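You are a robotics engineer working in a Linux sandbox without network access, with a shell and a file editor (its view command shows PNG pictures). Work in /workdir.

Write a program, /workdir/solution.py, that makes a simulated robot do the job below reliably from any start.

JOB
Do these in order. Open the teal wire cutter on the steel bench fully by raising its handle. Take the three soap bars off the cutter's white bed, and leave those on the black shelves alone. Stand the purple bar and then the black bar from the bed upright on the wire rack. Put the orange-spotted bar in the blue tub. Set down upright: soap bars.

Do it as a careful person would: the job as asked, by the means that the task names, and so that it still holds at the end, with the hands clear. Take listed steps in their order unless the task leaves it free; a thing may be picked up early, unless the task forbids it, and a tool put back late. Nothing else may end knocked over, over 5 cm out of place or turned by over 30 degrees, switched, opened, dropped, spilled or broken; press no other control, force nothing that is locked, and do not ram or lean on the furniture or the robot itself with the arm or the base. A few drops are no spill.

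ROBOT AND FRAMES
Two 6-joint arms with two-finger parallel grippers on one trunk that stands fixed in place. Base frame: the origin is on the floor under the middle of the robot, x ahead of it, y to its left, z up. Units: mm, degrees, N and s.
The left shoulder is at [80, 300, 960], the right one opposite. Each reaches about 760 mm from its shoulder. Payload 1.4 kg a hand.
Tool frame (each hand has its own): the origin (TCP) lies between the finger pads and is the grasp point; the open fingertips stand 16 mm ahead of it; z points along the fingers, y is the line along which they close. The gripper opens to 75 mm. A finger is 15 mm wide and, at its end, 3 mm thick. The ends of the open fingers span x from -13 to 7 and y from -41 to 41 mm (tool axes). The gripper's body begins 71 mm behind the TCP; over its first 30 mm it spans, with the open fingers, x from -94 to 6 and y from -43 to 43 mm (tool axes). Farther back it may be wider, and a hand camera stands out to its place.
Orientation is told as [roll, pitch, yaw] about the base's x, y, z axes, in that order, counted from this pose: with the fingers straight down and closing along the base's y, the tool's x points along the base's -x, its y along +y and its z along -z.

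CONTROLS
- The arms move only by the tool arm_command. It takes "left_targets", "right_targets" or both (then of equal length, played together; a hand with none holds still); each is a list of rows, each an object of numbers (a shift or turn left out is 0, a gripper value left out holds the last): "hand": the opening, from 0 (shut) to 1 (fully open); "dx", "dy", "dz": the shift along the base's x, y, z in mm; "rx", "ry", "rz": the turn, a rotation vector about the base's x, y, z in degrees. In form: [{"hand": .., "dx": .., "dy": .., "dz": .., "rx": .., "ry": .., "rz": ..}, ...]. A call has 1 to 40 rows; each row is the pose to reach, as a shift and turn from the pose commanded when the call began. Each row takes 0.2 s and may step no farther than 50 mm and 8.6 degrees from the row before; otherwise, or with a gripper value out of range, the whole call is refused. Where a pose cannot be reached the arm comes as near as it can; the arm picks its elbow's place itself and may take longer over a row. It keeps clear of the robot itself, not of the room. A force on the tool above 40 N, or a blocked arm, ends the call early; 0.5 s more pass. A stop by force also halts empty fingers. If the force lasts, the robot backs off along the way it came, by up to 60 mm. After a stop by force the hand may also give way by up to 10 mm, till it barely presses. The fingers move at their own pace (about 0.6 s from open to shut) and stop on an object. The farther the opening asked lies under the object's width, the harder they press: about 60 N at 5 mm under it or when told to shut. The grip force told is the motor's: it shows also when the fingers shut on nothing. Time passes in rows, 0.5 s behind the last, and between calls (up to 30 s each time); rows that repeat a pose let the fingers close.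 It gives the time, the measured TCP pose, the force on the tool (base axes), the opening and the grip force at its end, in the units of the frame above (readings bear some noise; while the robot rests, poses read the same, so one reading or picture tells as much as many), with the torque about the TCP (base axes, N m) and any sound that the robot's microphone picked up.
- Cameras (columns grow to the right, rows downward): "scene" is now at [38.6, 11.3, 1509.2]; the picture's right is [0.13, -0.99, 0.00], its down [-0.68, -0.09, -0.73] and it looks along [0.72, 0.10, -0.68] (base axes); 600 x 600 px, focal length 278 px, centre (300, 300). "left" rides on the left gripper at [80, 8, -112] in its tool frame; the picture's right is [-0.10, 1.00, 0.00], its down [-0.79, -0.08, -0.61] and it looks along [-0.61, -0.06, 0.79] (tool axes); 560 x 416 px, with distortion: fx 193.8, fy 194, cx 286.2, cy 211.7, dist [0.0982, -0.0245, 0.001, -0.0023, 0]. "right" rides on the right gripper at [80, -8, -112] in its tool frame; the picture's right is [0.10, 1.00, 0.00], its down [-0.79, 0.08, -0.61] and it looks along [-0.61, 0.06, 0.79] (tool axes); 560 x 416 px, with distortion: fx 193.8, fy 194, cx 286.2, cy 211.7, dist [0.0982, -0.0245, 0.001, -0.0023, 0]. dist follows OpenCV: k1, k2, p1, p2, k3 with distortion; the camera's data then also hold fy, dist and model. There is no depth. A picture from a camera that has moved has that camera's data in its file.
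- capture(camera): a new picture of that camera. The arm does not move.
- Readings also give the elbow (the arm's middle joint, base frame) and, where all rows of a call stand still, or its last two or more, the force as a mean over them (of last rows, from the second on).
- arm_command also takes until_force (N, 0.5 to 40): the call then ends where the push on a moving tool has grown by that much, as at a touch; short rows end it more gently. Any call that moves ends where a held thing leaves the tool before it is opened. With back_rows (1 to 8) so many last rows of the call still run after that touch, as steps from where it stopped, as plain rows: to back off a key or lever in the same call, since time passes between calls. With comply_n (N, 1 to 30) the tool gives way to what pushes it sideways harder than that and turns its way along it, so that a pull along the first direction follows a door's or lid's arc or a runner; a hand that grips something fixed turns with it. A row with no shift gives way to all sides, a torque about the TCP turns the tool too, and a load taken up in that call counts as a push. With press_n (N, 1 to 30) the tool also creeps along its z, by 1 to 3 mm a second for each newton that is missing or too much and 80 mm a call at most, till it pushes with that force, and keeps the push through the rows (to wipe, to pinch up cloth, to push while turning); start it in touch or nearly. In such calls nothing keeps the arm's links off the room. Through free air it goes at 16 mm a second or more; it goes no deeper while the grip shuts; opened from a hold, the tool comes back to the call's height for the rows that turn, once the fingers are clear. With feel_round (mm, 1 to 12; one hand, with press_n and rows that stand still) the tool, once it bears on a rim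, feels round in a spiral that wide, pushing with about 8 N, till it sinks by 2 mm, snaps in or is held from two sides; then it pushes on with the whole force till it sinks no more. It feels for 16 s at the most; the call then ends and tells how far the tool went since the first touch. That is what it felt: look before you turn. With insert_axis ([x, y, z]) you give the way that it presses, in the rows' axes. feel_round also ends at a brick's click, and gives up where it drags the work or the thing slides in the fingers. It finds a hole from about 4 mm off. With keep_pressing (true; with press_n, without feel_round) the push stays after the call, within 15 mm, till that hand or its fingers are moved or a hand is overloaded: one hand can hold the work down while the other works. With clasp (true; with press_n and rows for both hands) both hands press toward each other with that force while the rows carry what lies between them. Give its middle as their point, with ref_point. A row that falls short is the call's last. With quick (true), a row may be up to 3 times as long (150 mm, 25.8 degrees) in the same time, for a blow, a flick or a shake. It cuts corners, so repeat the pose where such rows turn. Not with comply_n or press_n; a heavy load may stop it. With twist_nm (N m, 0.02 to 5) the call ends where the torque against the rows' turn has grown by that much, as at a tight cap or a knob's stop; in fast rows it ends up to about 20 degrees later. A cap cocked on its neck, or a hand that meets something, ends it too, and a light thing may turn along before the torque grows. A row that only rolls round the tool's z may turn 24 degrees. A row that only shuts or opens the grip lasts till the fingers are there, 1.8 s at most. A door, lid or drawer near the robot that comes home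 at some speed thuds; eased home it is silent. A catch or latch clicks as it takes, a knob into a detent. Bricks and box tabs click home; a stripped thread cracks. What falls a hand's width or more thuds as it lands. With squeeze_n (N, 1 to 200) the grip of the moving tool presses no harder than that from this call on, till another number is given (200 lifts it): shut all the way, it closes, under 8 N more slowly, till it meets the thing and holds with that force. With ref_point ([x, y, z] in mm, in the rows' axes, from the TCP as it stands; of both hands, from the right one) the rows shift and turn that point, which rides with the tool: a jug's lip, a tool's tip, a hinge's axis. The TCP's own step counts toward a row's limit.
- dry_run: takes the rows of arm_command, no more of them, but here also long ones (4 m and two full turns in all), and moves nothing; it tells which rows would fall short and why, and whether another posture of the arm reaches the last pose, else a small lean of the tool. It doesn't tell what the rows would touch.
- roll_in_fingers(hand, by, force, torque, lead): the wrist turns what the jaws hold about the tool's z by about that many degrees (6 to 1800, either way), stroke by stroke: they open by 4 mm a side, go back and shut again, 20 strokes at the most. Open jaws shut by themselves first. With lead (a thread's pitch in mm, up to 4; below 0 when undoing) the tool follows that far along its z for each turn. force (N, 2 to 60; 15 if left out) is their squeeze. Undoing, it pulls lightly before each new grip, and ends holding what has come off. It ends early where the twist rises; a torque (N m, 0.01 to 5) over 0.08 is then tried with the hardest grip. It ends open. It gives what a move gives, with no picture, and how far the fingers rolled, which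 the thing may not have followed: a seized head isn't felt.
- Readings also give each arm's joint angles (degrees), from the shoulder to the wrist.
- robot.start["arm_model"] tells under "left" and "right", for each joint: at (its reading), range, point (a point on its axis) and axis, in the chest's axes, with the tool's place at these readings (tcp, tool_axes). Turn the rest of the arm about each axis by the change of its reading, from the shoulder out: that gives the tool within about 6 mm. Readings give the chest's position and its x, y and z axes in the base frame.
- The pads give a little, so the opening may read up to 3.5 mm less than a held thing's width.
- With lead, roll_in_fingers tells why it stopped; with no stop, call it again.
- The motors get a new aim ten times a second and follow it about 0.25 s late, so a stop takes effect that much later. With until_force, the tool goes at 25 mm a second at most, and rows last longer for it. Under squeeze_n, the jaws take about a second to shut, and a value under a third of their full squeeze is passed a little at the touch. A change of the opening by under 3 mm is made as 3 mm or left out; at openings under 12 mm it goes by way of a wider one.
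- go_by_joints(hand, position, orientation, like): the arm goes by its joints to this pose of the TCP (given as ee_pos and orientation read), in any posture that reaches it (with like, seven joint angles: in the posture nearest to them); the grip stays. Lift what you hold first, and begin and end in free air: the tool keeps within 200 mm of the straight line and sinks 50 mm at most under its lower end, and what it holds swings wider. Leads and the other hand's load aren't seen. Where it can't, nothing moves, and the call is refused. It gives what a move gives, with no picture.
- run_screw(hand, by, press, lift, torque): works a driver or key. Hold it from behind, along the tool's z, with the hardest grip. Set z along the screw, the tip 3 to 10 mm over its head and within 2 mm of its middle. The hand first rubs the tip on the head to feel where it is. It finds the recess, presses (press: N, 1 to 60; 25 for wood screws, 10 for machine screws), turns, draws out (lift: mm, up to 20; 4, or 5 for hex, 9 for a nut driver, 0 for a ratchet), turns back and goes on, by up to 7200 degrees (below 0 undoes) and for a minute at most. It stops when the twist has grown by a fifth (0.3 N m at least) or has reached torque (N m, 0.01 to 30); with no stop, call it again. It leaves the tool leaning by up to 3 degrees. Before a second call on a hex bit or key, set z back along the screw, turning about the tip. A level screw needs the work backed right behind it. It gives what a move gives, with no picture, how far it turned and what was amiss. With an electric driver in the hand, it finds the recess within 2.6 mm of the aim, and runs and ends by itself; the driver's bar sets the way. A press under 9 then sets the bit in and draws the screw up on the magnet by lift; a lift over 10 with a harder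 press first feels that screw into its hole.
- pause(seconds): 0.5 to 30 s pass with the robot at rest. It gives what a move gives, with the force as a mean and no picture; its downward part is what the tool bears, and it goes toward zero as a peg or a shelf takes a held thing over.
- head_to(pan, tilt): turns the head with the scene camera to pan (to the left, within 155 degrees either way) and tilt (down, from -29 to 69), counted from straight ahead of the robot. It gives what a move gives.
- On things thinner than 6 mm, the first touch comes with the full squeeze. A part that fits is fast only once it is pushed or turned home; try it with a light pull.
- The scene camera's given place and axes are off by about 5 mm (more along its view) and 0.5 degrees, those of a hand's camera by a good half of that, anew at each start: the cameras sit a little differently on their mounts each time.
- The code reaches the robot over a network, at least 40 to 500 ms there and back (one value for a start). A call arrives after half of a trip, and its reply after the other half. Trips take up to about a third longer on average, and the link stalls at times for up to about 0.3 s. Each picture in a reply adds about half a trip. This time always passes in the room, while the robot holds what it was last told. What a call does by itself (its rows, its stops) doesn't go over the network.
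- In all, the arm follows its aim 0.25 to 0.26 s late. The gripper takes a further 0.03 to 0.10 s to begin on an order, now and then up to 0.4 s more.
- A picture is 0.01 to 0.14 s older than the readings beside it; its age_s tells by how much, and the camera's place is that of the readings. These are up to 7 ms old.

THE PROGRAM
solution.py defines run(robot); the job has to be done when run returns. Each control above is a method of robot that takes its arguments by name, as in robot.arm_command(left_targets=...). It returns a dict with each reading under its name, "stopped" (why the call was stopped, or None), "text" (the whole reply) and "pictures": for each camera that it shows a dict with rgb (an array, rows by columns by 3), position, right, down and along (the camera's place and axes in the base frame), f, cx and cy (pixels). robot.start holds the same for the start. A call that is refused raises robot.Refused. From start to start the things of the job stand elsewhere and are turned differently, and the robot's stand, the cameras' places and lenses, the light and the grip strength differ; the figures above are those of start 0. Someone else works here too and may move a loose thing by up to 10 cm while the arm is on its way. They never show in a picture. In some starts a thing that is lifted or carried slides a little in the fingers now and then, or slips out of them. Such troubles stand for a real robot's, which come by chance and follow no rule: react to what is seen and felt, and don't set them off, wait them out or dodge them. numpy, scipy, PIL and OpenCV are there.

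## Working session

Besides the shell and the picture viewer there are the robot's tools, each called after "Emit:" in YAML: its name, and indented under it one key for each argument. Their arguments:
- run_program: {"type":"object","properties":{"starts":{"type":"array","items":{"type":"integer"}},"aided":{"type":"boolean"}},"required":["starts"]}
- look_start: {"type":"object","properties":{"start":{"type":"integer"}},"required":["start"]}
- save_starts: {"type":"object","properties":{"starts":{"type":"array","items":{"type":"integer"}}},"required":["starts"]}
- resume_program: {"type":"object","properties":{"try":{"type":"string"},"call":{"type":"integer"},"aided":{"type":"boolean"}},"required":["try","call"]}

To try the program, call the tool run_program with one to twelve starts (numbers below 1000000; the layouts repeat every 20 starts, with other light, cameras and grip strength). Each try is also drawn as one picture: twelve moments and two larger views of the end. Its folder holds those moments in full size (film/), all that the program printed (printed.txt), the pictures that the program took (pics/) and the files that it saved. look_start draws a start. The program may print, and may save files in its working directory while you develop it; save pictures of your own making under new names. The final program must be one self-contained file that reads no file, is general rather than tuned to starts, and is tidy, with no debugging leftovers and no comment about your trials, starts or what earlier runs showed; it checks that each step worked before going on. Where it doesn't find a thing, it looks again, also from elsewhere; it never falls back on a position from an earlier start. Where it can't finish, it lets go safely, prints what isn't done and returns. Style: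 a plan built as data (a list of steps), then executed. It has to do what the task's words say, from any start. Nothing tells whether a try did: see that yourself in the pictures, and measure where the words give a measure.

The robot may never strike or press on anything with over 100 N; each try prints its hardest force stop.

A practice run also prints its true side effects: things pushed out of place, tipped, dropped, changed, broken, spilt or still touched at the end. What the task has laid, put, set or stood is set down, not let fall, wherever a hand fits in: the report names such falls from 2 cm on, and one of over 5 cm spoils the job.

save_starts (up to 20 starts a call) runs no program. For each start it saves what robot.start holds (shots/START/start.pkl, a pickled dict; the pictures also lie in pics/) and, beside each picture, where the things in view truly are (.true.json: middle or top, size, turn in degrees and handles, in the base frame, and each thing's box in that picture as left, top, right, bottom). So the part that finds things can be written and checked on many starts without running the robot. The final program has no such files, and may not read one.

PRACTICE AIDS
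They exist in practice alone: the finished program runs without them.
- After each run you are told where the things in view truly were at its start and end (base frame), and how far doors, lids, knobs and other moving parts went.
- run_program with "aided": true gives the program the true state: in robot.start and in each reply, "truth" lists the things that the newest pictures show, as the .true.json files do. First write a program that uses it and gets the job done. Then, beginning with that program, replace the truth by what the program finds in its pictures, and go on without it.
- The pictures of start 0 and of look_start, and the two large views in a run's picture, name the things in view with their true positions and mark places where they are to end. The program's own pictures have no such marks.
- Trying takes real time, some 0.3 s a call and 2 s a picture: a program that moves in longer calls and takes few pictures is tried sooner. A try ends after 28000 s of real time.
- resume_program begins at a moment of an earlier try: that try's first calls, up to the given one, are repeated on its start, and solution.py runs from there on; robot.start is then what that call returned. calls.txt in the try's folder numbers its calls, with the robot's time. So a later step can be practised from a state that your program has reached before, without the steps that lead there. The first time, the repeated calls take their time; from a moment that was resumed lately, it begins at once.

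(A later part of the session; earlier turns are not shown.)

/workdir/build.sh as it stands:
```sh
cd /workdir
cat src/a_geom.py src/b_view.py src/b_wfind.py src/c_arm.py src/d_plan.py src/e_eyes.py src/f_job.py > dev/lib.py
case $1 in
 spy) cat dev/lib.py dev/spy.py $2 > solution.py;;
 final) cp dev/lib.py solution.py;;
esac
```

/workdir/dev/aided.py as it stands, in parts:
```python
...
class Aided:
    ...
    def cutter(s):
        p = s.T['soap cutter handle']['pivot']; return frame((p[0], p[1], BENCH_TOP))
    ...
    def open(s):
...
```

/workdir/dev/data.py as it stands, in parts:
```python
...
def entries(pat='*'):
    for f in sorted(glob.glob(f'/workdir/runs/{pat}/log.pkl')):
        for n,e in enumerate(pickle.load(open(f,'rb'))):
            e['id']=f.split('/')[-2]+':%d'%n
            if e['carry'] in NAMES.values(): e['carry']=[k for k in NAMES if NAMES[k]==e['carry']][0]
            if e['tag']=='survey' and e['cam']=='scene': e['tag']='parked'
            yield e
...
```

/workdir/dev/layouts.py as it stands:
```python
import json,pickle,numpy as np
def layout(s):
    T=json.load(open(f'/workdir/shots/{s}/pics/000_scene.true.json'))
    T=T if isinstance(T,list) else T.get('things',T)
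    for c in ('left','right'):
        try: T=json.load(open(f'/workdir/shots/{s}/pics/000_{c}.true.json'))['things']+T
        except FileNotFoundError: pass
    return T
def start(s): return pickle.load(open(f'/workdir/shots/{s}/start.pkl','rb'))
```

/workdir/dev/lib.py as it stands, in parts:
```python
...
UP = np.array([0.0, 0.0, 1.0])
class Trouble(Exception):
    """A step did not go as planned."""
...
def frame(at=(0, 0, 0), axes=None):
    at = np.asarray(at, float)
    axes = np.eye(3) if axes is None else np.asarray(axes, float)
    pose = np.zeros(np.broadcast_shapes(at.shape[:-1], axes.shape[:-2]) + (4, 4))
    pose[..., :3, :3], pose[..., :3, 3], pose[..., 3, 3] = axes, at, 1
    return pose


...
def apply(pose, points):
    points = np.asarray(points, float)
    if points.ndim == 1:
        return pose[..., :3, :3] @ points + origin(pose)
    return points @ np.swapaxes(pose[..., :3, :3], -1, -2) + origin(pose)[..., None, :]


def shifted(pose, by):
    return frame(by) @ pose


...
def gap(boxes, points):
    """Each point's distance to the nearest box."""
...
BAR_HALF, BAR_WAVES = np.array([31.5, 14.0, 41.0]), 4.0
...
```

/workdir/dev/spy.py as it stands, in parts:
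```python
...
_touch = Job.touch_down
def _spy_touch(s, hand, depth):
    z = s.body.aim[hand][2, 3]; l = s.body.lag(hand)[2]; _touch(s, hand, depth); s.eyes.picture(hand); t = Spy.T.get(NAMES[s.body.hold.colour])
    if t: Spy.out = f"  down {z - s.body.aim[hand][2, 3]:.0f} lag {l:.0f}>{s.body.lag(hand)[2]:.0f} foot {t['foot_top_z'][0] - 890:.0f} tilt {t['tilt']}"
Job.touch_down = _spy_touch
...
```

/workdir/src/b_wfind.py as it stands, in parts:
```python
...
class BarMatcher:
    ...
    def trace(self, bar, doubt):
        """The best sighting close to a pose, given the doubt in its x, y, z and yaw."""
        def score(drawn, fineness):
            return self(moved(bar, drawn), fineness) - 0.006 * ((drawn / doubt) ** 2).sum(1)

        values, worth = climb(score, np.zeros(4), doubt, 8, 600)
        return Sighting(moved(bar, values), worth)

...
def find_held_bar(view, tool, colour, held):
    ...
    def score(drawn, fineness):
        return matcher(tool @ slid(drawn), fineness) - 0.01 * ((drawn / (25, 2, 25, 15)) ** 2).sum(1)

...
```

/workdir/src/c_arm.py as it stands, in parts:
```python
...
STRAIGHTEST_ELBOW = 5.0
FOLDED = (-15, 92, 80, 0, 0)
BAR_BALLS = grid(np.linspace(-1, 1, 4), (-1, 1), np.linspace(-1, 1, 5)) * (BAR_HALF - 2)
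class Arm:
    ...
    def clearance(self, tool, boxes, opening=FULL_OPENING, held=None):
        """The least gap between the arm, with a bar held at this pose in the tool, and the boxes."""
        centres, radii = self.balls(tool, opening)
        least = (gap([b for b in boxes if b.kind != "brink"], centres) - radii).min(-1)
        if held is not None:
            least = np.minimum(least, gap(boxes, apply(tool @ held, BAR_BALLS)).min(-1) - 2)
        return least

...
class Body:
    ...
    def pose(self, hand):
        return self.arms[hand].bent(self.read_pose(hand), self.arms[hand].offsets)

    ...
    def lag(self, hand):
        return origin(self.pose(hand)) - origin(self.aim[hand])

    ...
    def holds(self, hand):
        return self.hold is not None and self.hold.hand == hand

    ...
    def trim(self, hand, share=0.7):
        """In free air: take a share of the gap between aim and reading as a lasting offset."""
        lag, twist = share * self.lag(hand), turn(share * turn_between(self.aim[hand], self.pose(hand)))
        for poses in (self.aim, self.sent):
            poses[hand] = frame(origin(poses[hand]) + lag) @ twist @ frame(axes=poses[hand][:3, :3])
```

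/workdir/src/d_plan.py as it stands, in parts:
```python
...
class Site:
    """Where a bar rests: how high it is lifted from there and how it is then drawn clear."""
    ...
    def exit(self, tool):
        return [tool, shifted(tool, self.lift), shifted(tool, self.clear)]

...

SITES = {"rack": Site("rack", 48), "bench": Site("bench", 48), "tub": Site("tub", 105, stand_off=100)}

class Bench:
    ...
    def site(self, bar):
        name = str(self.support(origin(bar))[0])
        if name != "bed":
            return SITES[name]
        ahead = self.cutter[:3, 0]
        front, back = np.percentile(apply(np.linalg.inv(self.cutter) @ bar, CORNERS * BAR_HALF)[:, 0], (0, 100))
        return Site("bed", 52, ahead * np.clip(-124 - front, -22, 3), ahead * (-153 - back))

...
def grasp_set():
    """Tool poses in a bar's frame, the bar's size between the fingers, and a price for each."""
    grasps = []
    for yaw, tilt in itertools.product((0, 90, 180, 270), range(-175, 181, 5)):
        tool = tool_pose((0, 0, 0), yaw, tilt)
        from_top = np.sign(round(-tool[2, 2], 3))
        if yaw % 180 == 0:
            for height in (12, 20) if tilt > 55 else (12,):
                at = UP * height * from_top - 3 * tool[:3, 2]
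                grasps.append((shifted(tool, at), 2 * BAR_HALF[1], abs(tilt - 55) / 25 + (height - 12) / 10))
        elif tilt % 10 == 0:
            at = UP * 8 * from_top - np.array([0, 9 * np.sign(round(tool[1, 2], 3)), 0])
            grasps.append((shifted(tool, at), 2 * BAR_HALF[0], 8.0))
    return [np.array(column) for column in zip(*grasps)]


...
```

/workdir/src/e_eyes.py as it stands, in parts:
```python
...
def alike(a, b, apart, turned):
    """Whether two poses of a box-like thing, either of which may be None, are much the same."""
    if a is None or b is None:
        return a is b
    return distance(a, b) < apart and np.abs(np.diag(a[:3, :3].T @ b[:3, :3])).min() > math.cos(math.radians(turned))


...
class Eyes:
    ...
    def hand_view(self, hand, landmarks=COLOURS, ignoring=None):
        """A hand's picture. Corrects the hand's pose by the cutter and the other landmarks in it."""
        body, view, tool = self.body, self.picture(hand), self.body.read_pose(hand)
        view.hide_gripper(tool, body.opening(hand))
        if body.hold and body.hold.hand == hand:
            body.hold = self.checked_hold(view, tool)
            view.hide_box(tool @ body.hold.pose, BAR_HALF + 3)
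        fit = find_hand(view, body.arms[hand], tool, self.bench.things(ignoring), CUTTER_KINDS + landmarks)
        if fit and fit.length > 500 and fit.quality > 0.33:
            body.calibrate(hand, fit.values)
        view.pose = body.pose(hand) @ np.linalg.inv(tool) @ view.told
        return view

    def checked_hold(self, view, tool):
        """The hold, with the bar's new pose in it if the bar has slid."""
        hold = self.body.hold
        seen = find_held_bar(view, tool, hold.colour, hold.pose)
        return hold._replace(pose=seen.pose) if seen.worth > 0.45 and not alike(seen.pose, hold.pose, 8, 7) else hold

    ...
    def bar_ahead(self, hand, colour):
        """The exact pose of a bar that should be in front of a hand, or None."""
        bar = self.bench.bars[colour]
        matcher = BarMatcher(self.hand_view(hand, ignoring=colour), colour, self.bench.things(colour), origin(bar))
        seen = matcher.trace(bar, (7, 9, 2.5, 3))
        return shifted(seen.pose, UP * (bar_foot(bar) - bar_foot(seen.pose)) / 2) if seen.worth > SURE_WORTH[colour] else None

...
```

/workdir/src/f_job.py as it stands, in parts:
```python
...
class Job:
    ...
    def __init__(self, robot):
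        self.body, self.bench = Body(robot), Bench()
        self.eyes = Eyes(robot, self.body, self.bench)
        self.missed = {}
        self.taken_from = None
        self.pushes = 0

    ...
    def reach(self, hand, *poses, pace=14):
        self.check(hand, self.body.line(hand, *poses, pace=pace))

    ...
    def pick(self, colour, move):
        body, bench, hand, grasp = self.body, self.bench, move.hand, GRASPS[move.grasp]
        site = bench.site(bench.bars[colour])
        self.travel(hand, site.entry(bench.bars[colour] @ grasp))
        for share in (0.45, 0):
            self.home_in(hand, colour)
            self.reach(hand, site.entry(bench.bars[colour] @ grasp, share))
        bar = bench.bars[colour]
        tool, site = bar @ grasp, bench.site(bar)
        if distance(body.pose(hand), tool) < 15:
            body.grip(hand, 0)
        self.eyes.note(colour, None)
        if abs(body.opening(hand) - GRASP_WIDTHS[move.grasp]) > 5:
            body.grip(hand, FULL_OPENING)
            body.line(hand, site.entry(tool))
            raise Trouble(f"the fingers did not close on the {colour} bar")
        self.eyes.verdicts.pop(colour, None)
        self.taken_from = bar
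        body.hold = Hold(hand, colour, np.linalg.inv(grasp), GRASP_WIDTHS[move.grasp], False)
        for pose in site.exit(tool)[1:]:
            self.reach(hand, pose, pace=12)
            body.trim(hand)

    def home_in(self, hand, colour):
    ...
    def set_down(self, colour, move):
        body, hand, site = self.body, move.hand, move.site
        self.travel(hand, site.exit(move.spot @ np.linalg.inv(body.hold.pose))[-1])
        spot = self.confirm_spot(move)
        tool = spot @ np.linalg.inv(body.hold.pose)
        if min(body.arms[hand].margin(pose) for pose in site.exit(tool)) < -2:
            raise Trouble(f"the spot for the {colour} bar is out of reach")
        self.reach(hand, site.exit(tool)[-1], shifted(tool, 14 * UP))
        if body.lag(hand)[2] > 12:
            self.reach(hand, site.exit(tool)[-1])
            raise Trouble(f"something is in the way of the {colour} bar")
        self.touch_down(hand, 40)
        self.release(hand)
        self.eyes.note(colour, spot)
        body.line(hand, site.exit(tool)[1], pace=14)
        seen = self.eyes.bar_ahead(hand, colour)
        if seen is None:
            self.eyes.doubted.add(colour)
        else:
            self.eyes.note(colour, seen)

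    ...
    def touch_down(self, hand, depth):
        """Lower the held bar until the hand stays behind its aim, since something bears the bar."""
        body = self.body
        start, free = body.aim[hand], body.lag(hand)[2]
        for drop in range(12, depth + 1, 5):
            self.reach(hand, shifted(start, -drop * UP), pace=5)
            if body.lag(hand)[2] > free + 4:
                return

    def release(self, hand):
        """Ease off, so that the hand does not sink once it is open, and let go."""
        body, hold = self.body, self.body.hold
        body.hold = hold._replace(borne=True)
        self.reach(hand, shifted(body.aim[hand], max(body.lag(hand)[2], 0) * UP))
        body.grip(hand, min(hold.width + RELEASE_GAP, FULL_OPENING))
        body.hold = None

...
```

View /workdir/pics/m.png

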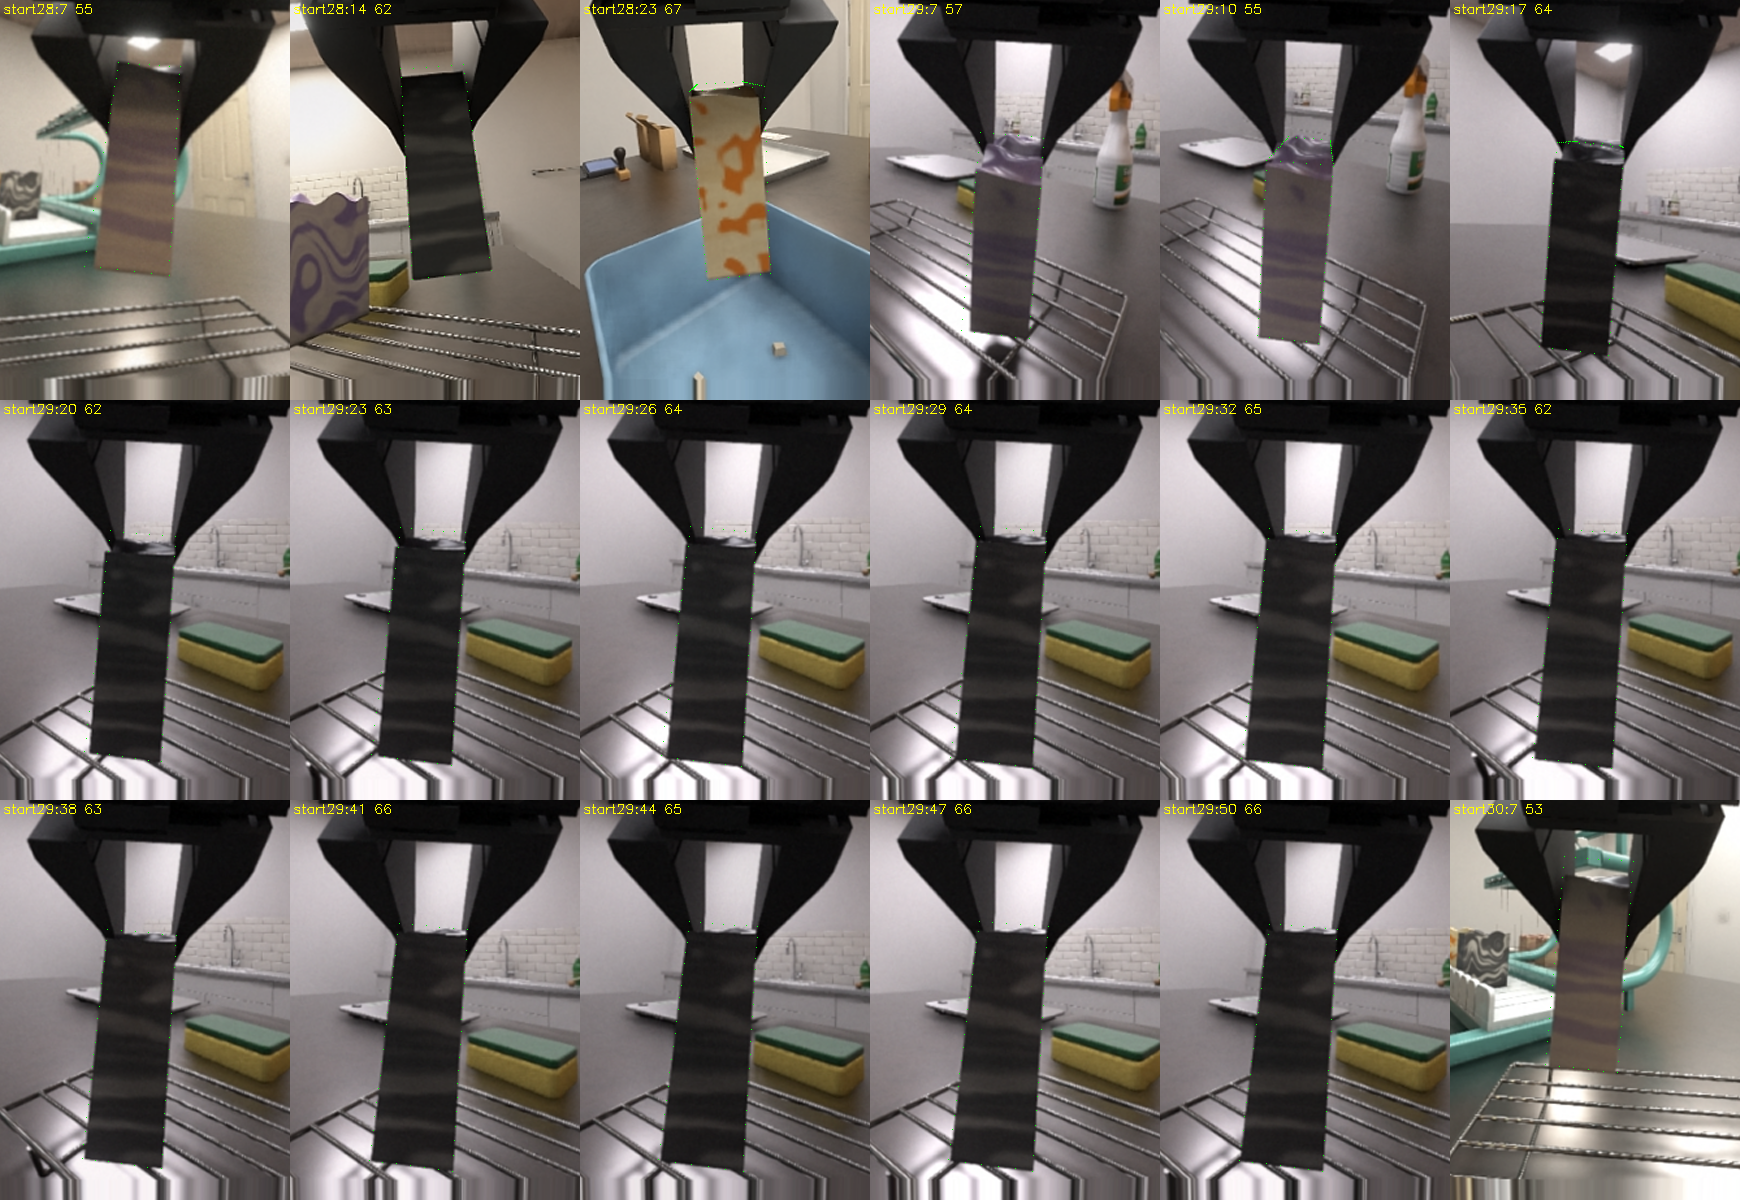

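```bash
cd /workdir && cat dev/plan_all.py; sed -n 1,200p runs/012_start29/calls.txt | cut -c1-170 | sed -n 22,50p
```

```text
import sys,time; sys.path.insert(0,'dev')
from lib import *
from layouts import *
NAMES = {"purple": "lavender soap bar", "black": "charcoal soap bar", "orange": "orange-spotted soap bar"}
def bench_of(s):
    T=layout(s); d={t['name']:t for t in T if 'centre' in t}; p=d['soap cutter handle']['pivot']
    b=Bench(); b.cutter=frame((p[0],p[1],890)); b.angle=50
    b.tub=b.cutter@frame((-200,310,0)); r=d.get('wire drying rack',dict(centre=[p[0]-170,p[1]-370],yaw=60)); b.rack=frame((*r['centre'][:2],890))@about('z',r['yaw'])
    for c,n in NAMES.items(): b.bars[c]=bar_pose(*d[n]['centre'][:2],923,d[n]['yaw']+90) if n in d else b.cutter@bar_pose(-95,dict(purple=-156,black=-44,orange=100)[c],33,0)
    b.crumbs=[(-30,-29,4),(18,-26,4),(30,3,4)]
    return b
class R: start=start(0)
body=Body(R)
if __name__=='__main__':
  for s in map(int,sys.argv[1:]):
    b=bench_of(s); t0=time.time()
    g=plan_handle(body.arms,b,(2,-5),50,6); out=f'{s} {origin(b.cutter)[:2]} r{heading(b.rack):.0f} H {g.hand[0]} {[int(x) for x in g[1:]]} |'
    if g.end<80: b.angle=g.end; g=plan_handle(body.arms,b,(-24,),11,1.5); out+=f' N {g.hand[0]} {[int(x) for x in g[1:]]} |'
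    b.angle=86
    for c,pl,more in (('purple','rack','black'),('black','rack',0),('orange','tub',0)):
        for k in range(3):
            M=plan_moves(body.arms,b,c,pl,more)
            if not M: out+=f' {c} NONE'; break
            m=M[0]; G=GRASPS[m.grasp]; site=b.site(b.bars[c]); tool=b.bars[c]@G; arm=body.arms[m.hand]
            r1=arm.route(arm.rest(),site.entry(tool),b.obstacles()); r2=arm.route(site.exit(tool)[-1],m.site.exit(m.spot@G)[-1],b.obstacles(c),28,np.linalg.inv(G))
            ref={'rack':b.rack,'tub':b.tub,'bench':b.cutter}[m.site.name]; loc=np.linalg.inv(ref)@m.spot
            b.bars[c]=m.spot
            r3=arm.route(m.site.entry(m.spot@G),arm.rest(),b.obstacles(),52)
            out+=f" {c[0]}:{m.price:.0f}{m.hand[0]} t{math.degrees(math.acos(-G[2,2])):.0f} {m.site.name[0]}({loc[0,3]:.0f},{loc[1,3]:.0f},{heading(loc):.0f})"+''.join('!%d'%i for i,r in enumerate((r1,r2,r3)) if r is None)
            if m.site.name==pl: break
    print(out,f'{time.time()-t0:.0f}s')
22 60.3 s capture
23 62.6 s arm_command
24 64.0 s arm_command
25 65.8 s arm_command
26 68.4 s arm_command
27 71.4 s arm_command
28 71.5 s capture
29 72.3 s capture
30 74.3 s arm_command
31 75.7 s arm_command
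32 75.8 s capture
33 85.1 s arm_command
34 85.2 s capture
35 86.0 s capture
36 87.7 s arm_command
37 89.2 s arm_command
38 89.3 s capture
39 90.5 s arm_command
40 91.7 s arm_command
41 93.1 s arm_command
42 93.2 s capture
43 97.1 s arm_command
44 98.3 s arm_command
45 98.4 s capture
46 111.2 s arm_command
47 111.3 s capture
48 113.6 s arm_command
49 113.7 s capture
50 115.7 s arm_command
```

```bash
cd /workdir/dev && cat > w12.py <<'E'
from data import *
for e in entries(sys.argv[1]):
    if e['carry'] and e['cam']!='scene' and int(e['id'].split(':')[1])<24:
        h=e['cam']; print(e['id'],e['tag'],e['carry'],e['reading'][h+'_grip_width'],e['reading'][h+'_finger_force'])
E
python w12.py '012_*' | grep confirm; cat ../runs/012_start29/printed.txt | head -20; ls ../runs/012_start29
```

```text
012_start28:7 confirm_spot purple 27.3 56.6
012_start28:14 confirm_spot black 27.3 55.4
012_start28:23 confirm_spot orange 27.3 56.0
012_start29:7 confirm_spot purple 26.9 50.6
012_start29:10 confirm_spot purple 26.9 50.6
012_start29:17 confirm_spot black 27.3 51.1
012_start29:20 confirm_spot black 27.3 50.5
012_start29:23 confirm_spot black 27.3 50.8
012_start30:7 confirm_spot purple 27.3 53.0
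012_start30:14 confirm_spot black 27.3 53.2
012_start30:23 confirm_spot orange 27.3 53.1
012_start31:7 confirm_spot purple 27.4 60.4
012_start31:14 confirm_spot black 27.4 59.8
012_start31:23 confirm_spot orange 27.4 59.9
  survey 0 black [27.  4.] 3|rack [4. 6.] 0
  survey 3 black [26.  2.] 2
the right hand takes the purple bar to the rack
  slid [ 4. -0.  5.] [ 0. -9. -0.] true tilt 11
stand the purple bar on the rack: something is in the way of the purple bar
  survey 8 black [26.  2.] 2
the right hand takes the purple bar to the rack
  slid [8. 0. 4.] [ 0. -3. -0.] true tilt 1
  down 12 lag 6>17 foot 21 tilt 2 off [-11.   4.] price 1 tilt 0
  survey 13 black [27.  2.] 2
  ahead 14 black [11. -2.] 4
the right hand takes the black bar to the rack
  slid [-5. -0. -1.] [  0. -12.  -0.] true tilt 19
stand the black bar on the rack: something is in the way of the black bar
  survey 18 rack [3. 6.] 0
the right hand takes the black bar to the rack
stand the black bar on the rack: something is in the way of the black bar
the right hand takes the black bar to the rack
stand the black bar on the rack: something is in the way of the black bar
the right hand takes the black bar to the rack
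calls.txt
film
film.png
log.pkl
pics
printed.txt
solution.py
```

```bash
cd /workdir && python - <<'E'
import re
def sub(f,a,b):
    s=open(f).read(); assert s.count(a)==1,(f,a,s.count(a)); open(f,'w').write(s.replace(a,b))
sub('src/b_wfind.py','(drawn / (25, 2, 25, 15))','(drawn / (25, 2, 25, 9))')
sub('src/e_eyes.py','not alike(seen.pose, hold.pose, 8, 7)','not alike(seen.pose, hold.pose, 10, 10)')
sub('src/e_eyes.py','if body.hold and body.hold.hand == hand:','if body.holds(hand):')
sub('src/e_eyes.py','matcher.trace(bar, (7, 9, 2.5, 3))','matcher.trace(bar, (11, 10, 2.5, 3))')
sub('src/c_arm.py','''            least = np.minimum(least, gap(boxes, apply(tool @ held, BAR_BALLS)).min(-1) - 2)
''','''            for drop in (0, SLIDE_ROOM):
                least = np.minimum(least, gap(boxes, apply(tool @ held, BAR_BALLS) - drop * UP).min(-1) - 2)
''')
sub('src/c_arm.py','''FOLDED = (-15''','''SLIDE_ROOM = 22.0                                               # kept free under a carried bar
FOLDED = (-15''')
sub('src/d_plan.py','''SITES = {"rack": Site("rack", 48), "bench": Site("bench", 48), "tub": Site("tub", 105, stand_off=100)}''',
'''SITES = {"rack": Site("rack", 62), "bench": Site("bench", 55), "tub": Site("tub", 120, stand_off=100)}''')
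sub('src/d_plan.py','Site("bed", 52,','Site("bed", 58,')
sub('src/d_plan.py','''            for height in (12, 20) if tilt > 55 else (12,):
                at = UP * height * from_top - 3 * tool[:3, 2]
                grasps.append((shifted(tool, at), 2 * BAR_HALF[1], abs(tilt - 55) / 25 + (height - 12) / 10))''',
'''            for height in (0, 10, 20) if tilt > 55 else (0, 10):
                at = UP * height * from_top - 3 * tool[:3, 2]
                grasps.append((shifted(tool, at), 2 * BAR_HALF[1], abs(tilt - 55) / 25 + height / 5))''')
sub('src/f_job.py','''        for pose in site.exit(tool)[1:]:
            self.reach(hand, pose, pace=12)
            body.trim(hand)
''','''        self.lift_out(hand, bar, site)

    def lift_out(self, hand, bar, site):
        """Lift a bar, see how it hangs in the fingers, and draw it clear."""
        body = self.body
        self.reach(hand, site.exit(bar @ np.linalg.inv(body.hold.pose))[1])
        body.trim(hand)
        self.eyes.hand_view(hand)
        self.reach(hand, *site.exit(bar @ np.linalg.inv(body.hold.pose))[1:])
        body.trim(hand)
''')
sub('src/f_job.py','''        self.reach(hand, site.exit(tool)[-1], shifted(tool, 14 * UP))
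        if body.lag(hand)[2] > 12:
            self.reach(hand, site.exit(tool)[-1])
            raise Trouble(f"something is in the way of the {colour} bar")
        self.touch_down(hand, 40)
        self.release(hand)
''','''        self.reach(hand, site.exit(tool)[-1], shifted(tool, 26 * UP))
        self.touch_down(hand, 60)
        if body.pose(hand)[2, 3] - tool[2, 3] > (50 if self.stopped_short else 18):
            self.stopped_short = True
            self.reach(hand, site.exit(tool)[-1])
            raise Trouble(f"the {colour} bar came to rest too high")
        self.release(hand)
''')
sub('src/f_job.py','''        for drop in range(12, depth + 1, 5):
            self.reach(hand, shifted(start, -drop * UP), pace=5)
            if body.lag(hand)[2] > free + 4:
                return
''','''        for drop in range(6, depth + 1, 6):
            self.reach(hand, shifted(start, -drop * UP), pace=6)
            if body.lag(hand)[2] > free + 5:
                return
            free = min(free + 0.5, body.lag(hand)[2])
''')
sub('src/f_job.py','''        self.taken_from = bar
''','''        self.taken_from, self.stopped_short = bar, False
''')
sub('src/f_job.py','''        self.taken_from = None
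''','''        self.taken_from, self.stopped_short = None, False
''')
sub('dev/plan_all.py',"b.tub=b.cutter@frame((-200,310,0));","b.places['tub']=b.tub=b.cutter@frame((-200,310,0));")
sub('dev/plan_all.py',"b.rack=frame(","b.places['rack']=b.rack=frame(")
sub('dev/plan_all.py',"(2,-5)","(3,-4)")
sub('dev/plan_all.py',"t{math.degrees(math.acos(-G[2,2])):.0f} ","t{math.degrees(math.acos(-G[2,2])):.0f}h{(G[2,3]+3*G[2,2]):.0f} ")
sub('dev/spy.py',"z = s.body.aim[hand][2, 3]; l = s.body.lag(hand)[2]; _touch(s, hand, depth);",
"z = s.body.aim[hand][2, 3]; L = [s.body.lag(hand)[2]]; r = s.reach; s.reach = lambda *a, **k: (r(*a, **k), L.append(s.body.lag(hand)[2]))\n    try: _touch(s, hand, depth)\n    finally: del s.reach\n   ")
sub('dev/spy.py',"lag {l:.0f}>{s.body.lag(hand)[2]:.0f}","lag {','.join('%.0f' % l for l in L)}")
E
sh build.sh lib; export OMP_NUM_THREADS=1; (python dev/plan_all.py 0 1 2 3 4 5 6 7 8 9 > /tmp/a.txt & python dev/plan_all.py 10 11 12 13 14 15 16 17 18 19 > /tmp/b.txt; wait); cat /tmp/a.txt /tmp/b.txt | cut -d'|' -f1- | sed 's/H.*\] |//'
```

```text
0 [700. 100.] r93  p:0r t55h0 r(60,-0,-90) b:2r t65h0 r(-40,-0,90) o:7l t40h0 t(-20,10,180) 7s
1 [650. 350.] r-152  p:0l t55h0 r(60,-0,-90) b:0l t55h0 r(-40,0,-90) o:8l t45h10 t(-10,20,30) 14s
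2 [750. -50.] r-78  p:0r t55h0 r(60,0,-90) b:0r t60h0 r(-40,0,-90) o:14l t65h20 t(0,20,-135) 5s
3 [ 800. -200.] r-5  p:5r t60h0 r(-80,0,105) b:4r t60h0 r(40,0,135) o:24r t70h20 t(0,10,-135) 4s
4 [750.  50.] r-90  p:0r t60h0 r(60,0,-90) b:2r t70h0 r(-60,0,-90) o:11l t55h10 t(0,20,-150) 7s
5 [700.   0.] r-156  p:0r t55h0 r(-60,0,-75) b:0r t55h0 r(60,0,-90) o:9l t50h10 t(0,20,-150) 5s
6 [650. 150.] r60  p:0r t55h0 r(-60,0,75) b:0l t60h0 r(60,0,90) o:7l t40h0 t(-20,10,180) 9s
7 [800. 200.] r11  p:36l t75h20 b(-280,-77,150) p:10r t60h6 r(0,-0,90) b:24l t65h0 b(-235,-257,180) b:9r t60h0 r(-80,-0,135) o:11l t60h20 t(-10,20,-150) 6s
8 [700. 200.] r155  p:5r t65h0 r(-60,0,75) b:4l t65h0 r(60,0,-45) o:7l t40h0 t(-20,10,180) 6s
9 [700. 100.] r-178  p:1r t55h0 r(60,-0,-60) b:4r t65h0 r(-60,-0,-60) o:7l t40h0 t(-20,10,180) 6s
10 [650. 150.] r60  p:0r t55h0 r(-60,0,75) b:0l t60h0 r(60,0,90) o:7l t40h0 t(-20,10,180) 9s
11 [650. 150.] r60  p:1r t60h0 r(-40,0,-90) b:0l t60h0 r(60,0,90) o:7l t40h0 t(-20,10,180) 9s
12 [700.  50.] r89  p:0r t55h0 r(40,0,90) b:0r t60h0 r(-60,0,90) o:8l t45h10 t(-10,20,-150) 6s
13 [650. 150.] r-101  p:0r t55h0 r(60,0,-90) b:0l t55h0 r(-40,0,-105) o:7l t40h0 t(-20,10,180) 11s
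14 [650.  50.] r-139  p:0r t55h0 r(60,0,-90) b:0r t55h0 r(-60,0,-90) o:7l t40h0 t(-20,10,180) 6s
15 [700. 100.] r-156  p:0r t55h0 r(-60,0,-75) b:3r t70h0 r(60,-0,-60) o:7l t40h0 t(-20,10,180) 6s
16 [650. 150.] r60  p:0r t55h0 r(-60,0,75) b:0l t60h0 r(60,0,90) o:7l t40h0 t(-20,10,180) 9s
17 [750.  50.] r95  p:0r t60h0 r(40,0,90) b:2r t70h0 r(-60,-0,90) o:11l t55h10 t(0,20,-150) 7s
18 [650. -50.] r169  p:1r t50h0 r(40,0,-75) b:1r t55h0 r(-60,0,-75) o:8l t45h10 t(-10,20,-150) 7s
19 [700.  50.] r-2  p:3r t55h0 r(-60,0,120) b:3r t60h0 r(60,0,135) o:8l t45h10 t(-10,20,-150) 4s
```

```bash
cd /workdir && sh build.sh spy && python -c "import ast;ast.parse(open('solution.py').read())" && grep -n -A8 "def _spy_touch" solution.py
```

```text
1785:def _spy_touch(s, hand, depth):
1786-    z = s.body.aim[hand][2, 3]; L = [s.body.lag(hand)[2]]; r = s.reach; s.reach = lambda *a, **k: (r(*a, **k), L.append(s.body.lag(hand)[2]))
1787-    try: _touch(s, hand, depth)
1788-    finally: del s.reach
1789-    s.eyes.picture(hand); t = Spy.T.get(NAMES[s.body.hold.colour])
1790-    if t: Spy.out = f"  down {z - s.body.aim[hand][2, 3]:.0f} lag {','.join('%.0f' % l for l in L)} foot {t['foot_top_z'][0] - 890:.0f} tilt {t['tilt']}"
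1791-Job.touch_down = _spy_touch
1792-_set = Job.set_down
1793-def _spy_set(s, colour, move):
```

Emit:
run_program:
  starts: [29,23,27,21]
  aided: true

```text
start 29: the program ran to its end; ended at 223 s after 103 calls; force stops 0; side effects: none; picture: runs/013_start29/film.png
truly, at the start (base frame, mm): soap cutter handle middle [684.0, 100.0, 1054.0], turned to 50.0 degrees (shut 0.0, open 74.0); lavender soap bar middle [605.0, -56.0, 965.0], turned 88.0 degrees; wire drying rack top [524.0, -318.0, 912.0], turned -178.0 degrees; charcoal soap bar middle [605.0, 56.0, 965.0], turned 92.0 degrees; orange-spotted soap bar middle [605.0, 200.0, 965.0], turned 90.0 degrees; scrap tub middle [500.0, 410.0, 930.0], turned 90.0 degrees; wire drying rack middle [524.0, -318.0, 901.0], turned -178.0 degrees; sponge middle [600.0, -480.0, 906.0]; wire soap cutter middle [574.0, 100.0, 922.0], turned 90.0 degrees; alcohol spray bottle middle [480.0, -640.0, 1002.0], turned -90.0 degrees; alcohol spray bottle trigger middle [480.0, -609.0, 1070.0], turned to -0.0 degrees (shut 0.0, open 20.0)
truly, at the end (base frame, mm): soap cutter handle middle [759.0, 100.0, 1039.0], turned to 86.0 degrees (shut 0.0, open 74.0); lavender soap bar middle [450.0, -314.0, 953.0], turned 29.0 degrees; wire drying rack top [524.0, -318.0, 912.0], turned -179.0 degrees; charcoal soap bar middle [582.0, -309.0, 953.0], turned 28.0 degrees; orange-spotted soap bar middle [497.0, 422.0, 936.0], turned 152.0 degrees; scrap tub middle [500.0, 410.0, 930.0], turned 90.0 degrees; alcohol spray bottle trigger middle [480.0, -609.0, 1070.0], turned to -0.0 degrees (shut 0.0, open 20.0); alcohol spray bottle middle [480.0, -640.0, 1002.0], turned -90.0 degrees; soap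 crumb middle [476.0, 431.0, 896.0], turned -73.0 degrees
truly, parts that move: soap cutter handle turns from 0 (shut) to 74 (open) degrees: 50 at the start, 50 to 86 on the way, 86 at the end; alcohol spray bottle trigger turns from 0 (shut) to 20 (open) degrees: -0 at the start, -0 to -0 on the way, -0 at the end; ninth wire peg turns from 0 (shut) to 360 (open) degrees: 0 at the start, 0 to 0 on the way, 0 at the end; tenth wire peg turns from 0 (shut) to 360 (open) degrees: -0 at the start, -0 to -0 on the way, -0 at the end; eighth wire peg turns from 0 (shut) to 360 (open) degrees: -0 at the start, -0 to -0 on the way, -0 at the end; eleventh wire peg turns from 0 (shut) to 360 (open) degrees: -0 at the start, -0 to -0 on the way, -0 at the end; seventh wire peg turns from 0 (shut) to 360 (open) degrees: -0 at the start, -0 to -0 on the way, -0 at the end; sixth wire peg turns from 0 (shut) to 360 (open) degrees: 0 at the start, 0 to 0 on the way, 0 at the end
  survey 0 black [25.  3.] 2
  survey 3 black [21.  2.] 3
  ahead 4 purple [ 7. -2.] -3
the right hand takes the purple bar to the rack
  ahead 10 purple [10. -1.] 6
  down 24 lag 1,0,0,1,7 foot 22 tilt 2 off [-15.   1.] price 1 tilt 0
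  survey 11 black [21.  2.] 3
  ahead 12 black [8. 3.] 4
  slid [33. -1. 12.] [ 0. -9.  0.] true tilt 2
the right hand takes the black bar to the rack
  slid [10.  0.  3.] [0. 4. 0.] true tilt 5
  ahead 18 black NONE
  down 30 lag -3,-3,-1,-3,-3,3 foot 22 tilt 1 off [-4.  4.] price 5 tilt 0
  look 20 black None
the left hand takes the orange bar to the tub
  slid [10.  2. -4.] [ 0. -6.  0.] true tilt 2
  down 30 lag -2,-2,-2,-2,3,8 foot 4 tilt 3 off [-3.  3.] price 15 tilt 0

start 23: the program ran to its end; ended at 431 s after 135 calls; force stops 0; side effects: lavender tipped; charcoal tipped; picture: runs/013_start23/film.png
truly, at the start (base frame, mm): soap cutter handle middle [784.0, -200.0, 1054.0], turned to 50.0 degrees (shut 0.0, open 74.0); lavender soap bar middle [705.0, -356.0, 965.0], turned 88.0 degrees; wire drying rack top [608.0, -516.0, 912.0], turned -5.0 degrees; charcoal soap bar middle [705.0, -244.0, 965.0], turned 92.0 degrees; orange-spotted soap bar middle [705.0, -100.0, 965.0], turned 90.0 degrees; scrap tub middle [600.0, 110.0, 930.0], turned 90.0 degrees; soap crumb middle [482.0, 44.0, 891.0], turned 170.0 degrees; wire drying rack middle [608.0, -516.0, 901.0], turned -5.0 degrees; wire soap cutter middle [674.0, -200.0, 922.0], turned 90.0 degrees; rubber stamp middle [630.0, 590.0, 926.0], turned 90.0 degrees; soap box flap middle [695.0, 598.0, 1007.0], turned to 135.0 degrees (shut 0.0, open 135.0)
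truly, at the end (base frame, mm): soap cutter handle middle [839.0, -200.0, 1048.0], turned to 75.5 degrees (shut 0.0, open 74.0); lavender soap bar middle [596.0, -553.0, 926.0], turned -76.0 degrees; wire drying rack top [608.0, -516.0, 912.0], turned -5.0 degrees; charcoal soap bar middle [660.0, -533.0, 944.0], turned 38.0 degrees; orange-spotted soap bar middle [705.0, -100.0, 965.0], turned 90.0 degrees; scrap tub middle [600.0, 110.0, 930.0], turned 90.0 degrees
truly, parts that move: soap cutter handle turns from 0 (shut) to 74 (open) degrees: 50 at the start, 50 to 75.5 on the way, 75.5 at the end; soap box flap turns from 0 (shut) to 135 (open) degrees: 135 at the start, 135 to 135 on the way, 135 at the end; fifth wire peg turns from 0 (shut) to 360 (open) degrees: 0 at the start, 0 to 0 on the way, 0 at the end; sixth wire peg turns from 0 (shut) to 360 (open) degrees: 0 at the start, 0 to 0 on the way, 0 at the end; fourth wire peg turns from 0 (shut) to 360 (open) degrees: -0 at the start, -0 to -0 on the way, -0 at the end; seventh wire peg turns from 0 (shut) to 360 (open) degrees: -0 at the start, -0 to -0 on the way, -0 at the end; third wire peg turns from 0 (shut) to 360 (open) degrees: -0 at the start, -0 to -0 on the way, -0 at the end; eighth wire peg turns from 0 (shut) to 360 (open) degrees: -0 at the start, -0 to -0 on the way, -0 at the end
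 61 believed z [0. 0. 1.]|angle 75.6 true 75.5
stand the orange-spotted bar in the tub: the rows must be a list of 1 to 40 entries
  survey 37 purple [-24.  22.  18.] tilt 90 believed z [0.7 0.7 0. ]|black [-144.   57.    9.] tilt 61 believed z [0. 0. 1.]|angle 75.6 true 75.5
  look 38 purple purple [16. 12.  0.] tilt 90 believed z [0.8 0.6 0. ]
  survey 39 purple [-11.  47.  27.] tilt 90 believed z [0. 0. 1.]|black [-144.   57.    9.] tilt 61 believed z [0. 0. 1.]|angle 75.7 true 75.5
  look 40 purple purple [-49.  34.  27.] tilt 90 believed z [0. 0. 1.]
  survey 41 purple [-2. 25.  0.] tilt 90 believed z [1.  0.1 0. ]|black [-144.   56.    9.] tilt 61 believed z [0. 0. 1.]|angle 75.6 true 75.5
  look 42 purple purple [2. 2. 0.] tilt 90 believed z [0.8 0.6 0. ]
  survey 43 purple [-0.  3. -0.] tilt 90 believed z [0.8 0.6 0. ]|black [-144.   57.    9.] tilt 61 believed z [0. 0. 1.]|angle 75.6 true 75.5
stand the purple bar on the rack: no way to move the purple bar
  survey 44 purple [-0.  3. -0.] tilt 90 believed z [0.8 0.6 0. ]|black [-144.   57.    9.] tilt 61 believed z [0. 0. 1.]|angle 75.6 true 75.5
stand the purple bar on the rack: no way to move the purple bar
  survey 45 purple [-4.  5. -0.] tilt 90 believed z [0.8 0.6 0. ]|black [-144.   57.    9.] tilt 61 believed z [0. 0. 1.]|angle 75.7 true 75.5
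stand the purple bar on the rack: no way to move the purple bar
  survey 46 purple [-5.  4. -0.] tilt 90 believed z [0.8 0.6 0. ]|black [-144.   56.    9.] tilt 61 believed z [0. 0. 1.]|angle 75.7 true 75.5
stand the purple bar on the rack: no way to move the purple bar
  survey 47 purple [-4.  4. -0.] tilt 90 believed z [0.8 0.6 0. ]|black [-144.   56.    9.] tilt 61 believed z [0. 0. 1.]|angle 75.6 true 75.5
stand the purple bar on the rack: no way to move the purple bar
  survey 48 purple [-4.  4. -1.] tilt 90 believed z [0.8 0.6 0. ]|black [-144.   56.    9.] tilt 61 believed z [0. 0. 1.]|angle 75.7 true 75.5
stand the purple bar on the rack: no way to move the purple bar
  survey 49 purple [-4.  4. -1.] tilt 90 believed z [0.8 0.6 0. ]|black [-143.   56.    8.] tilt 61 believed z [0. 0. 1.]|angle 75.7 true 75.5
stand the purple bar on the rack: no way to move the purple bar
  survey 50 purple [-4.  5. -0.] tilt 90 believed z [0.8 0.6 0. ]|black [-144.   56.    9.] tilt 61 believed z [0. 0. 1.]|angle 75.5 true 75.5
not done: stand the purple bar on the rack
not done: stand the black bar on the rack
not done: stand the orange-spotted bar in the tub

start 27: the program ran to its end; ended at 367 s after 172 calls; force stops 0; side effects: none; picture: runs/013_start27/film.png
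truly, at the start (base frame, mm): soap cutter handle middle [784.0, 200.0, 1054.0], turned to 50.0 degrees (shut 0.0, open 74.0); lavender soap bar middle [705.0, 44.0, 965.0], turned 88.0 degrees; wire drying rack top [711.0, -159.0, 912.0], turned 11.0 degrees; charcoal soap bar middle [705.0, 156.0, 965.0], turned 92.0 degrees; orange-spotted soap bar middle [705.0, 300.0, 965.0], turned 90.0 degrees; scrap tub middle [600.0, 510.0, 930.0], turned 90.0 degrees; soap crumb middle [482.0, 444.0, 891.0], turned 170.0 degrees; sponge middle [700.0, -380.0, 906.0]; alcohol spray bottle middle [580.0, -540.0, 1002.0], turned -90.0 degrees; wire soap cutter middle [674.0, 200.0, 922.0], turned 90.0 degrees; wire drying rack middle [711.0, -159.0, 901.0], turned 11.0 degrees
truly, at the end (base frame, mm): soap cutter handle middle [859.0, 200.0, 1039.0], turned to 86.0 degrees (shut 0.0, open 74.0); lavender soap bar middle [711.0, -158.0, 953.0], turned 11.0 degrees; charcoal soap bar middle [629.0, -170.0, 953.0], turned 142.0 degrees; orange-spotted soap bar middle [600.0, 519.0, 936.0], turned 149.0 degrees; scrap tub middle [600.0, 510.0, 930.0], turned 90.0 degrees
truly, parts that move: soap cutter handle turns from 0 (shut) to 74 (open) degrees: 50 at the start, 50 to 86 on the way, 86 at the end; seventh wire peg turns from 0 (shut) to 360 (open) degrees: -0 at the start, -0 to -0 on the way, -0 at the end; eighth wire peg turns from 0 (shut) to 360 (open) degrees: -0 at the start, -0 to -0 on the way, -0 at the end; sixth wire peg turns from 0 (shut) to 360 (open) degrees: 0 at the start, 0 to 0 on the way, 0 at the end; ninth wire peg turns from 0 (shut) to 360 (open) degrees: 0 at the start, 0 to 0 on the way, 0 at the end; fifth wire peg turns from 0 (shut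) to 360 (open) degrees: 0 at the start, 0 to 0 on the way, 0 at the end; eleventh wire peg turns from 0 (shut) to 360 (open) degrees: -0 at the start, -0 to -0 on the way, -0 at the end; fourth wire peg turns from 0 (shut) to 360 (open) degrees: -0 at the start, -0 to -0 on the way, -0 at the end
  survey 0 black [15.  5.] 1
  survey 3 black [9. 4.] 1|angle 69.2 true 69.1
the left hand takes the purple bar to the bench
  slid [41. -1.  9.] [0. 3. 0.] true tilt 1
  ahead 12 purple NONE
  down 60 lag 1,1,2,1,2,1,1,2,2,1,1 foot 5 tilt 4 off [-1. -1.] price 43 tilt 0
  look 14 purple None
the right hand takes the purple bar to the rack
  down 30 lag -5,-5,-4,-2,-0,5 foot 22 tilt 2 off [-1. -0.] price 11 tilt 0
the left hand takes the black bar to the bench
  down 36 lag 2,2,1,1,2,6,12 foot 0 tilt 3 off [-1. -1.] price 24 tilt 0
the right hand takes the black bar to the rack
  down 30 lag -2,-2,-2,-0,3,9 foot 22 tilt 2 off [-4.  3.] price 8 tilt 0
the left hand takes the orange bar to the tub
  ahead 47 orange NONE
  down 24 lag -6,-2,-2,-0,1 foot 4 tilt 0 off [3. 3.] price 19 tilt 0
  look 49 orange None

start 21: the program ran to its end; ended at 385 s after 135 calls; force stops 0; side effects: none; picture: runs/013_start21/film.png
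truly, at the start (base frame, mm): soap cutter handle middle [634.0, 350.0, 1054.0], turned to 50.0 degrees (shut 0.0, open 74.0); lavender soap bar middle [555.0, 194.0, 965.0], turned 88.0 degrees; wire drying rack top [422.0, -48.0, 912.0], turned -152.0 degrees; charcoal soap bar middle [555.0, 306.0, 965.0], turned 92.0 degrees; scrap tub middle [450.0, 660.0, 930.0], turned 90.0 degrees; alcohol spray bottle middle [430.0, -390.0, 1002.0], turned -90.0 degrees; alcohol spray bottle trigger middle [430.0, -359.0, 1070.0], turned to -0.0 degrees (shut 0.0, open 20.0); seventh wire peg middle [528.0, 384.0, 1104.0], turned to -0.0 degrees (shut 0.0, open 360.0); first wire peg middle [528.0, 213.0, 1104.0], turned to 0.0 degrees (shut 0.0, open 360.0); eighth wire peg middle [528.0, 413.0, 1104.0], turned to -0.0 degrees (shut 0.0, open 360.0); ninth wire peg middle [528.0, 441.0, 1104.0], turned to 0.0 degrees (shut 0.0, open 360.0); wire soap cutter middle [524.0, 350.0, 922.0], turned 90.0 degrees; tenth wire peg middle [528.0, 470.0, 1104.0], turned to -0.0 degrees (shut 0.0, open 360.0); eleventh wire peg middle [528.0, 498.0, 1104.0], turned to -0.0 degrees (shut 0.0, open 360.0); wire drying rack middle [422.0, -48.0, 901.0], turned -152.0 degrees; sponge middle [550.0, -230.0, 906.0]
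truly, at the end (base frame, mm): soap cutter handle middle [709.0, 350.0, 1039.0], turned to 86.0 degrees (shut 0.0, open 74.0); lavender soap bar middle [475.0, -8.0, 953.0], turned 28.0 degrees; wire drying rack top [427.0, -54.0, 912.0], turned -152.0 degrees; charcoal soap bar middle [414.0, -80.0, 953.0], turned 28.0 degrees; orange-spotted soap bar middle [443.0, 670.0, 936.0], turned 149.0 degrees; scrap tub middle [450.0, 660.0, 930.0], turned 90.0 degrees; alcohol spray bottle middle [430.0, -390.0, 1002.0], turned -90.0 degrees; alcohol spray bottle trigger middle [430.0, -359.0, 1070.0], turned to -0.0 degrees (shut 0.0, open 20.0); soap crumb middle [480.0, 663.0, 896.0], turned -33.0 degrees
truly, parts that move: soap cutter handle turns from 0 (shut) to 74 (open) degrees: 50 at the start, 50 to 86 on the way, 86 at the end; alcohol spray bottle trigger turns from 0 (shut) to 20 (open) degrees: -0 at the start, -0 to -0 on the way, -0 at the end; seventh wire peg turns from 0 (shut) to 360 (open) degrees: -0 at the start, -0 to -0 on the way, -0 at the end; first wire peg turns from 0 (shut) to 360 (open) degrees: 0 at the start, 0 to 0 on the way, -0 at the end; eighth wire peg turns from 0 (shut) to 360 (open) degrees: -0 at the start, -0 to -0 on the way, -0 at the end; ninth wire peg turns from 0 (shut) to 360 (open) degrees: 0 at the start, 0 to 0 on the way, -0 at the end; tenth wire peg turns from 0 (shut) to 360 (open) degrees: -0 at the start, -0 to -0 on the way, -0 at the end; eleventh wire peg turns from 0 (shut) to 360 (open) degrees: -0 at the start, -0 to -0 on the way, -0 at the end
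  survey 0 orange [18. 11.] -82
  survey 3 orange [20. 13.] -82
the left hand takes the purple bar to the rack
  ahead 10 purple [  2. -13.] -2
  down 24 lag -0,-1,-1,-0,6 foot 22 tilt 1 off [-1. 15.] price 0 tilt 0
  survey 11 orange [21. 14.] -81
  slid [ 16.  -0. -36.] [-0. -8. -0.] true tilt 0
the left hand takes the black bar to the rack
stand the black bar on the rack: the black bar came to rest too high
  survey 18 purple NONE|orange [22. 14.] -80|rack [5. 5.] -0
  survey 19 purple NONE|orange [22. 14.] -80|rack [5. 5.] -0
  survey 20 purple NONE|orange [22. 14.] -80|rack [5. 5.] -0
  survey 21 purple NONE|orange [22. 14.] -80|rack [5. 5.] -0
  look 22 purple None
  survey 23 orange [23.  7.] -79|rack [13. -7.] 0|tub [ 0. -8.] -0
the left hand takes the black bar to the rack
  ahead 27 black [ -1. -12.] -1
  down 18 lag -1,-0,4,10 foot 19 tilt 8 off [13. -5.] price 0 tilt 0
  survey 28 orange [21. 13.] -79
  survey 30 orange [22. 14.] -78
  ahead 31 orange NONE
stand the orange-spotted bar in the tub: the hand's camera does not show the orange bar
  survey 32 orange [22. 14.] -77
  ahead 33 orange NONE
  ahead 34 orange [ 7. 17.] -78
stand the orange-spotted bar in the tub: the fingers did not close on the orange bar
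  look 36 orange None
the left hand takes the orange bar to the tub
  ahead 44 orange [-8.  3.] 0
  down 18 lag -4,-4,-5,0 foot 4 tilt 1 off [-8. -1.] price 15 tilt 0
```

```bash
cd /workdir && head -32 runs/013_start23/printed.txt | cut -c1-190 | sed 's/|angle.*//'
```

```text
  survey 0 black [ 9. -3.] 1
  survey 3 black [ 7. -3.] 0
  survey 6 angle 74.7 true 74.7
  survey 9 angle 74.9 true 74.8
  survey 12 angle 75.5 true 75.4
the right hand takes the purple bar to the rack
  ahead 19 purple [ 7. -1.] 4
  down 30 lag -0,-0,-0,2,4,10 foot 22 tilt 2 off [-6.  4.] price 4 tilt 0
  MOVED lavender soap bar [641.0, -516.0, 953.0] [597.0, -552.0, 926.0] -95.0 90 survey 20
  survey 20 purple [-58.  58.  27.] tilt 90 believed z [0. 0. 1.]
  look 21 purple purple [-22.  -2.  27.] tilt 90 believed z [0. 0. 1.]
  survey 22 purple [-22.  -2.  27.] tilt 90 believed z [0. 0. 1.]
  ahead 24 black [ 1. -7.] 2
the right hand takes the black bar to the rack
  ahead 29 black [13.  0.] 1
  down 18 lag 3,6,3,8 foot 36 tilt 0 off [-15.  -0.] price 9 tilt 0
  MOVED charcoal soap bar [672.0, -524.0, 953.0] [660.0, -533.0, 944.0] 38.0 61 survey 30
  survey 30 purple [-21.  -1.  27.] tilt 90 believed z [0. 0. 1.]|black [-144.   57.    9.] tilt 61 believed z [0. 0. 1.]
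  look 31 black black [-86.  -1.   9.] tilt 61 believed z [0. 0. 1.]
  survey 32 purple [-21.  -1.  27.] tilt 90 believed z [0. 0. 1.]|black [-86.  -1.   9.] tilt 61 believed z [0. 0. 1.]
stand the orange-spotted bar in the tub: the rows must be a list of 1 to 40 entries
  survey 33 purple [-21.  -1.  27.] tilt 90 believed z [0. 0. 1.]|black [-125.   41.    9.] tilt 61 believed z [0. 0. 1.]
  look 34 black black [-97.  -4.   9.] tilt 61 believed z [0. 0. 1.]
  survey 35 purple [-21.  -1.  27.] tilt 90 believed z [0. 0. 1.]|black [-97.  -4.   9.] tilt 61 believed z [0. 0. 1.]
stand the orange-spotted bar in the tub: the rows must be a list of 1 to 40 entries
  survey 36 purple [-21.  -1.  27.] tilt 90 believed z [0. 0. 1.]|black [-97.  -4.   9.] tilt 61 believed z [0. 0. 1.]
stand the orange-spotted bar in the tub: the rows must be a list of 1 to 40 entries
  survey 37 purple [-24.  22.  18.] tilt 90 believed z [0.7 0.7 0. ]|black [-144.   57.    9.] tilt 61 believed z [0. 0. 1.]
  look 38 purple purple [16. 12.  0.] tilt 90 believed z [0.8 0.6 0. ]
  survey 39 purple [-11.  47.  27.] tilt 90 believed z [0. 0. 1.]|black [-144.   57.    9.] tilt 61 believed z [0. 0. 1.]
  look 40 purple purple [-49.  34.  27.] tilt 90 believed z [0. 0. 1.]
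  survey 41 purple [-2. 25.  0.] tilt 90 believed z [1.  0.1 0. ]|black [-144.   56.    9.] tilt 61 believed z [0. 0. 1.]
```

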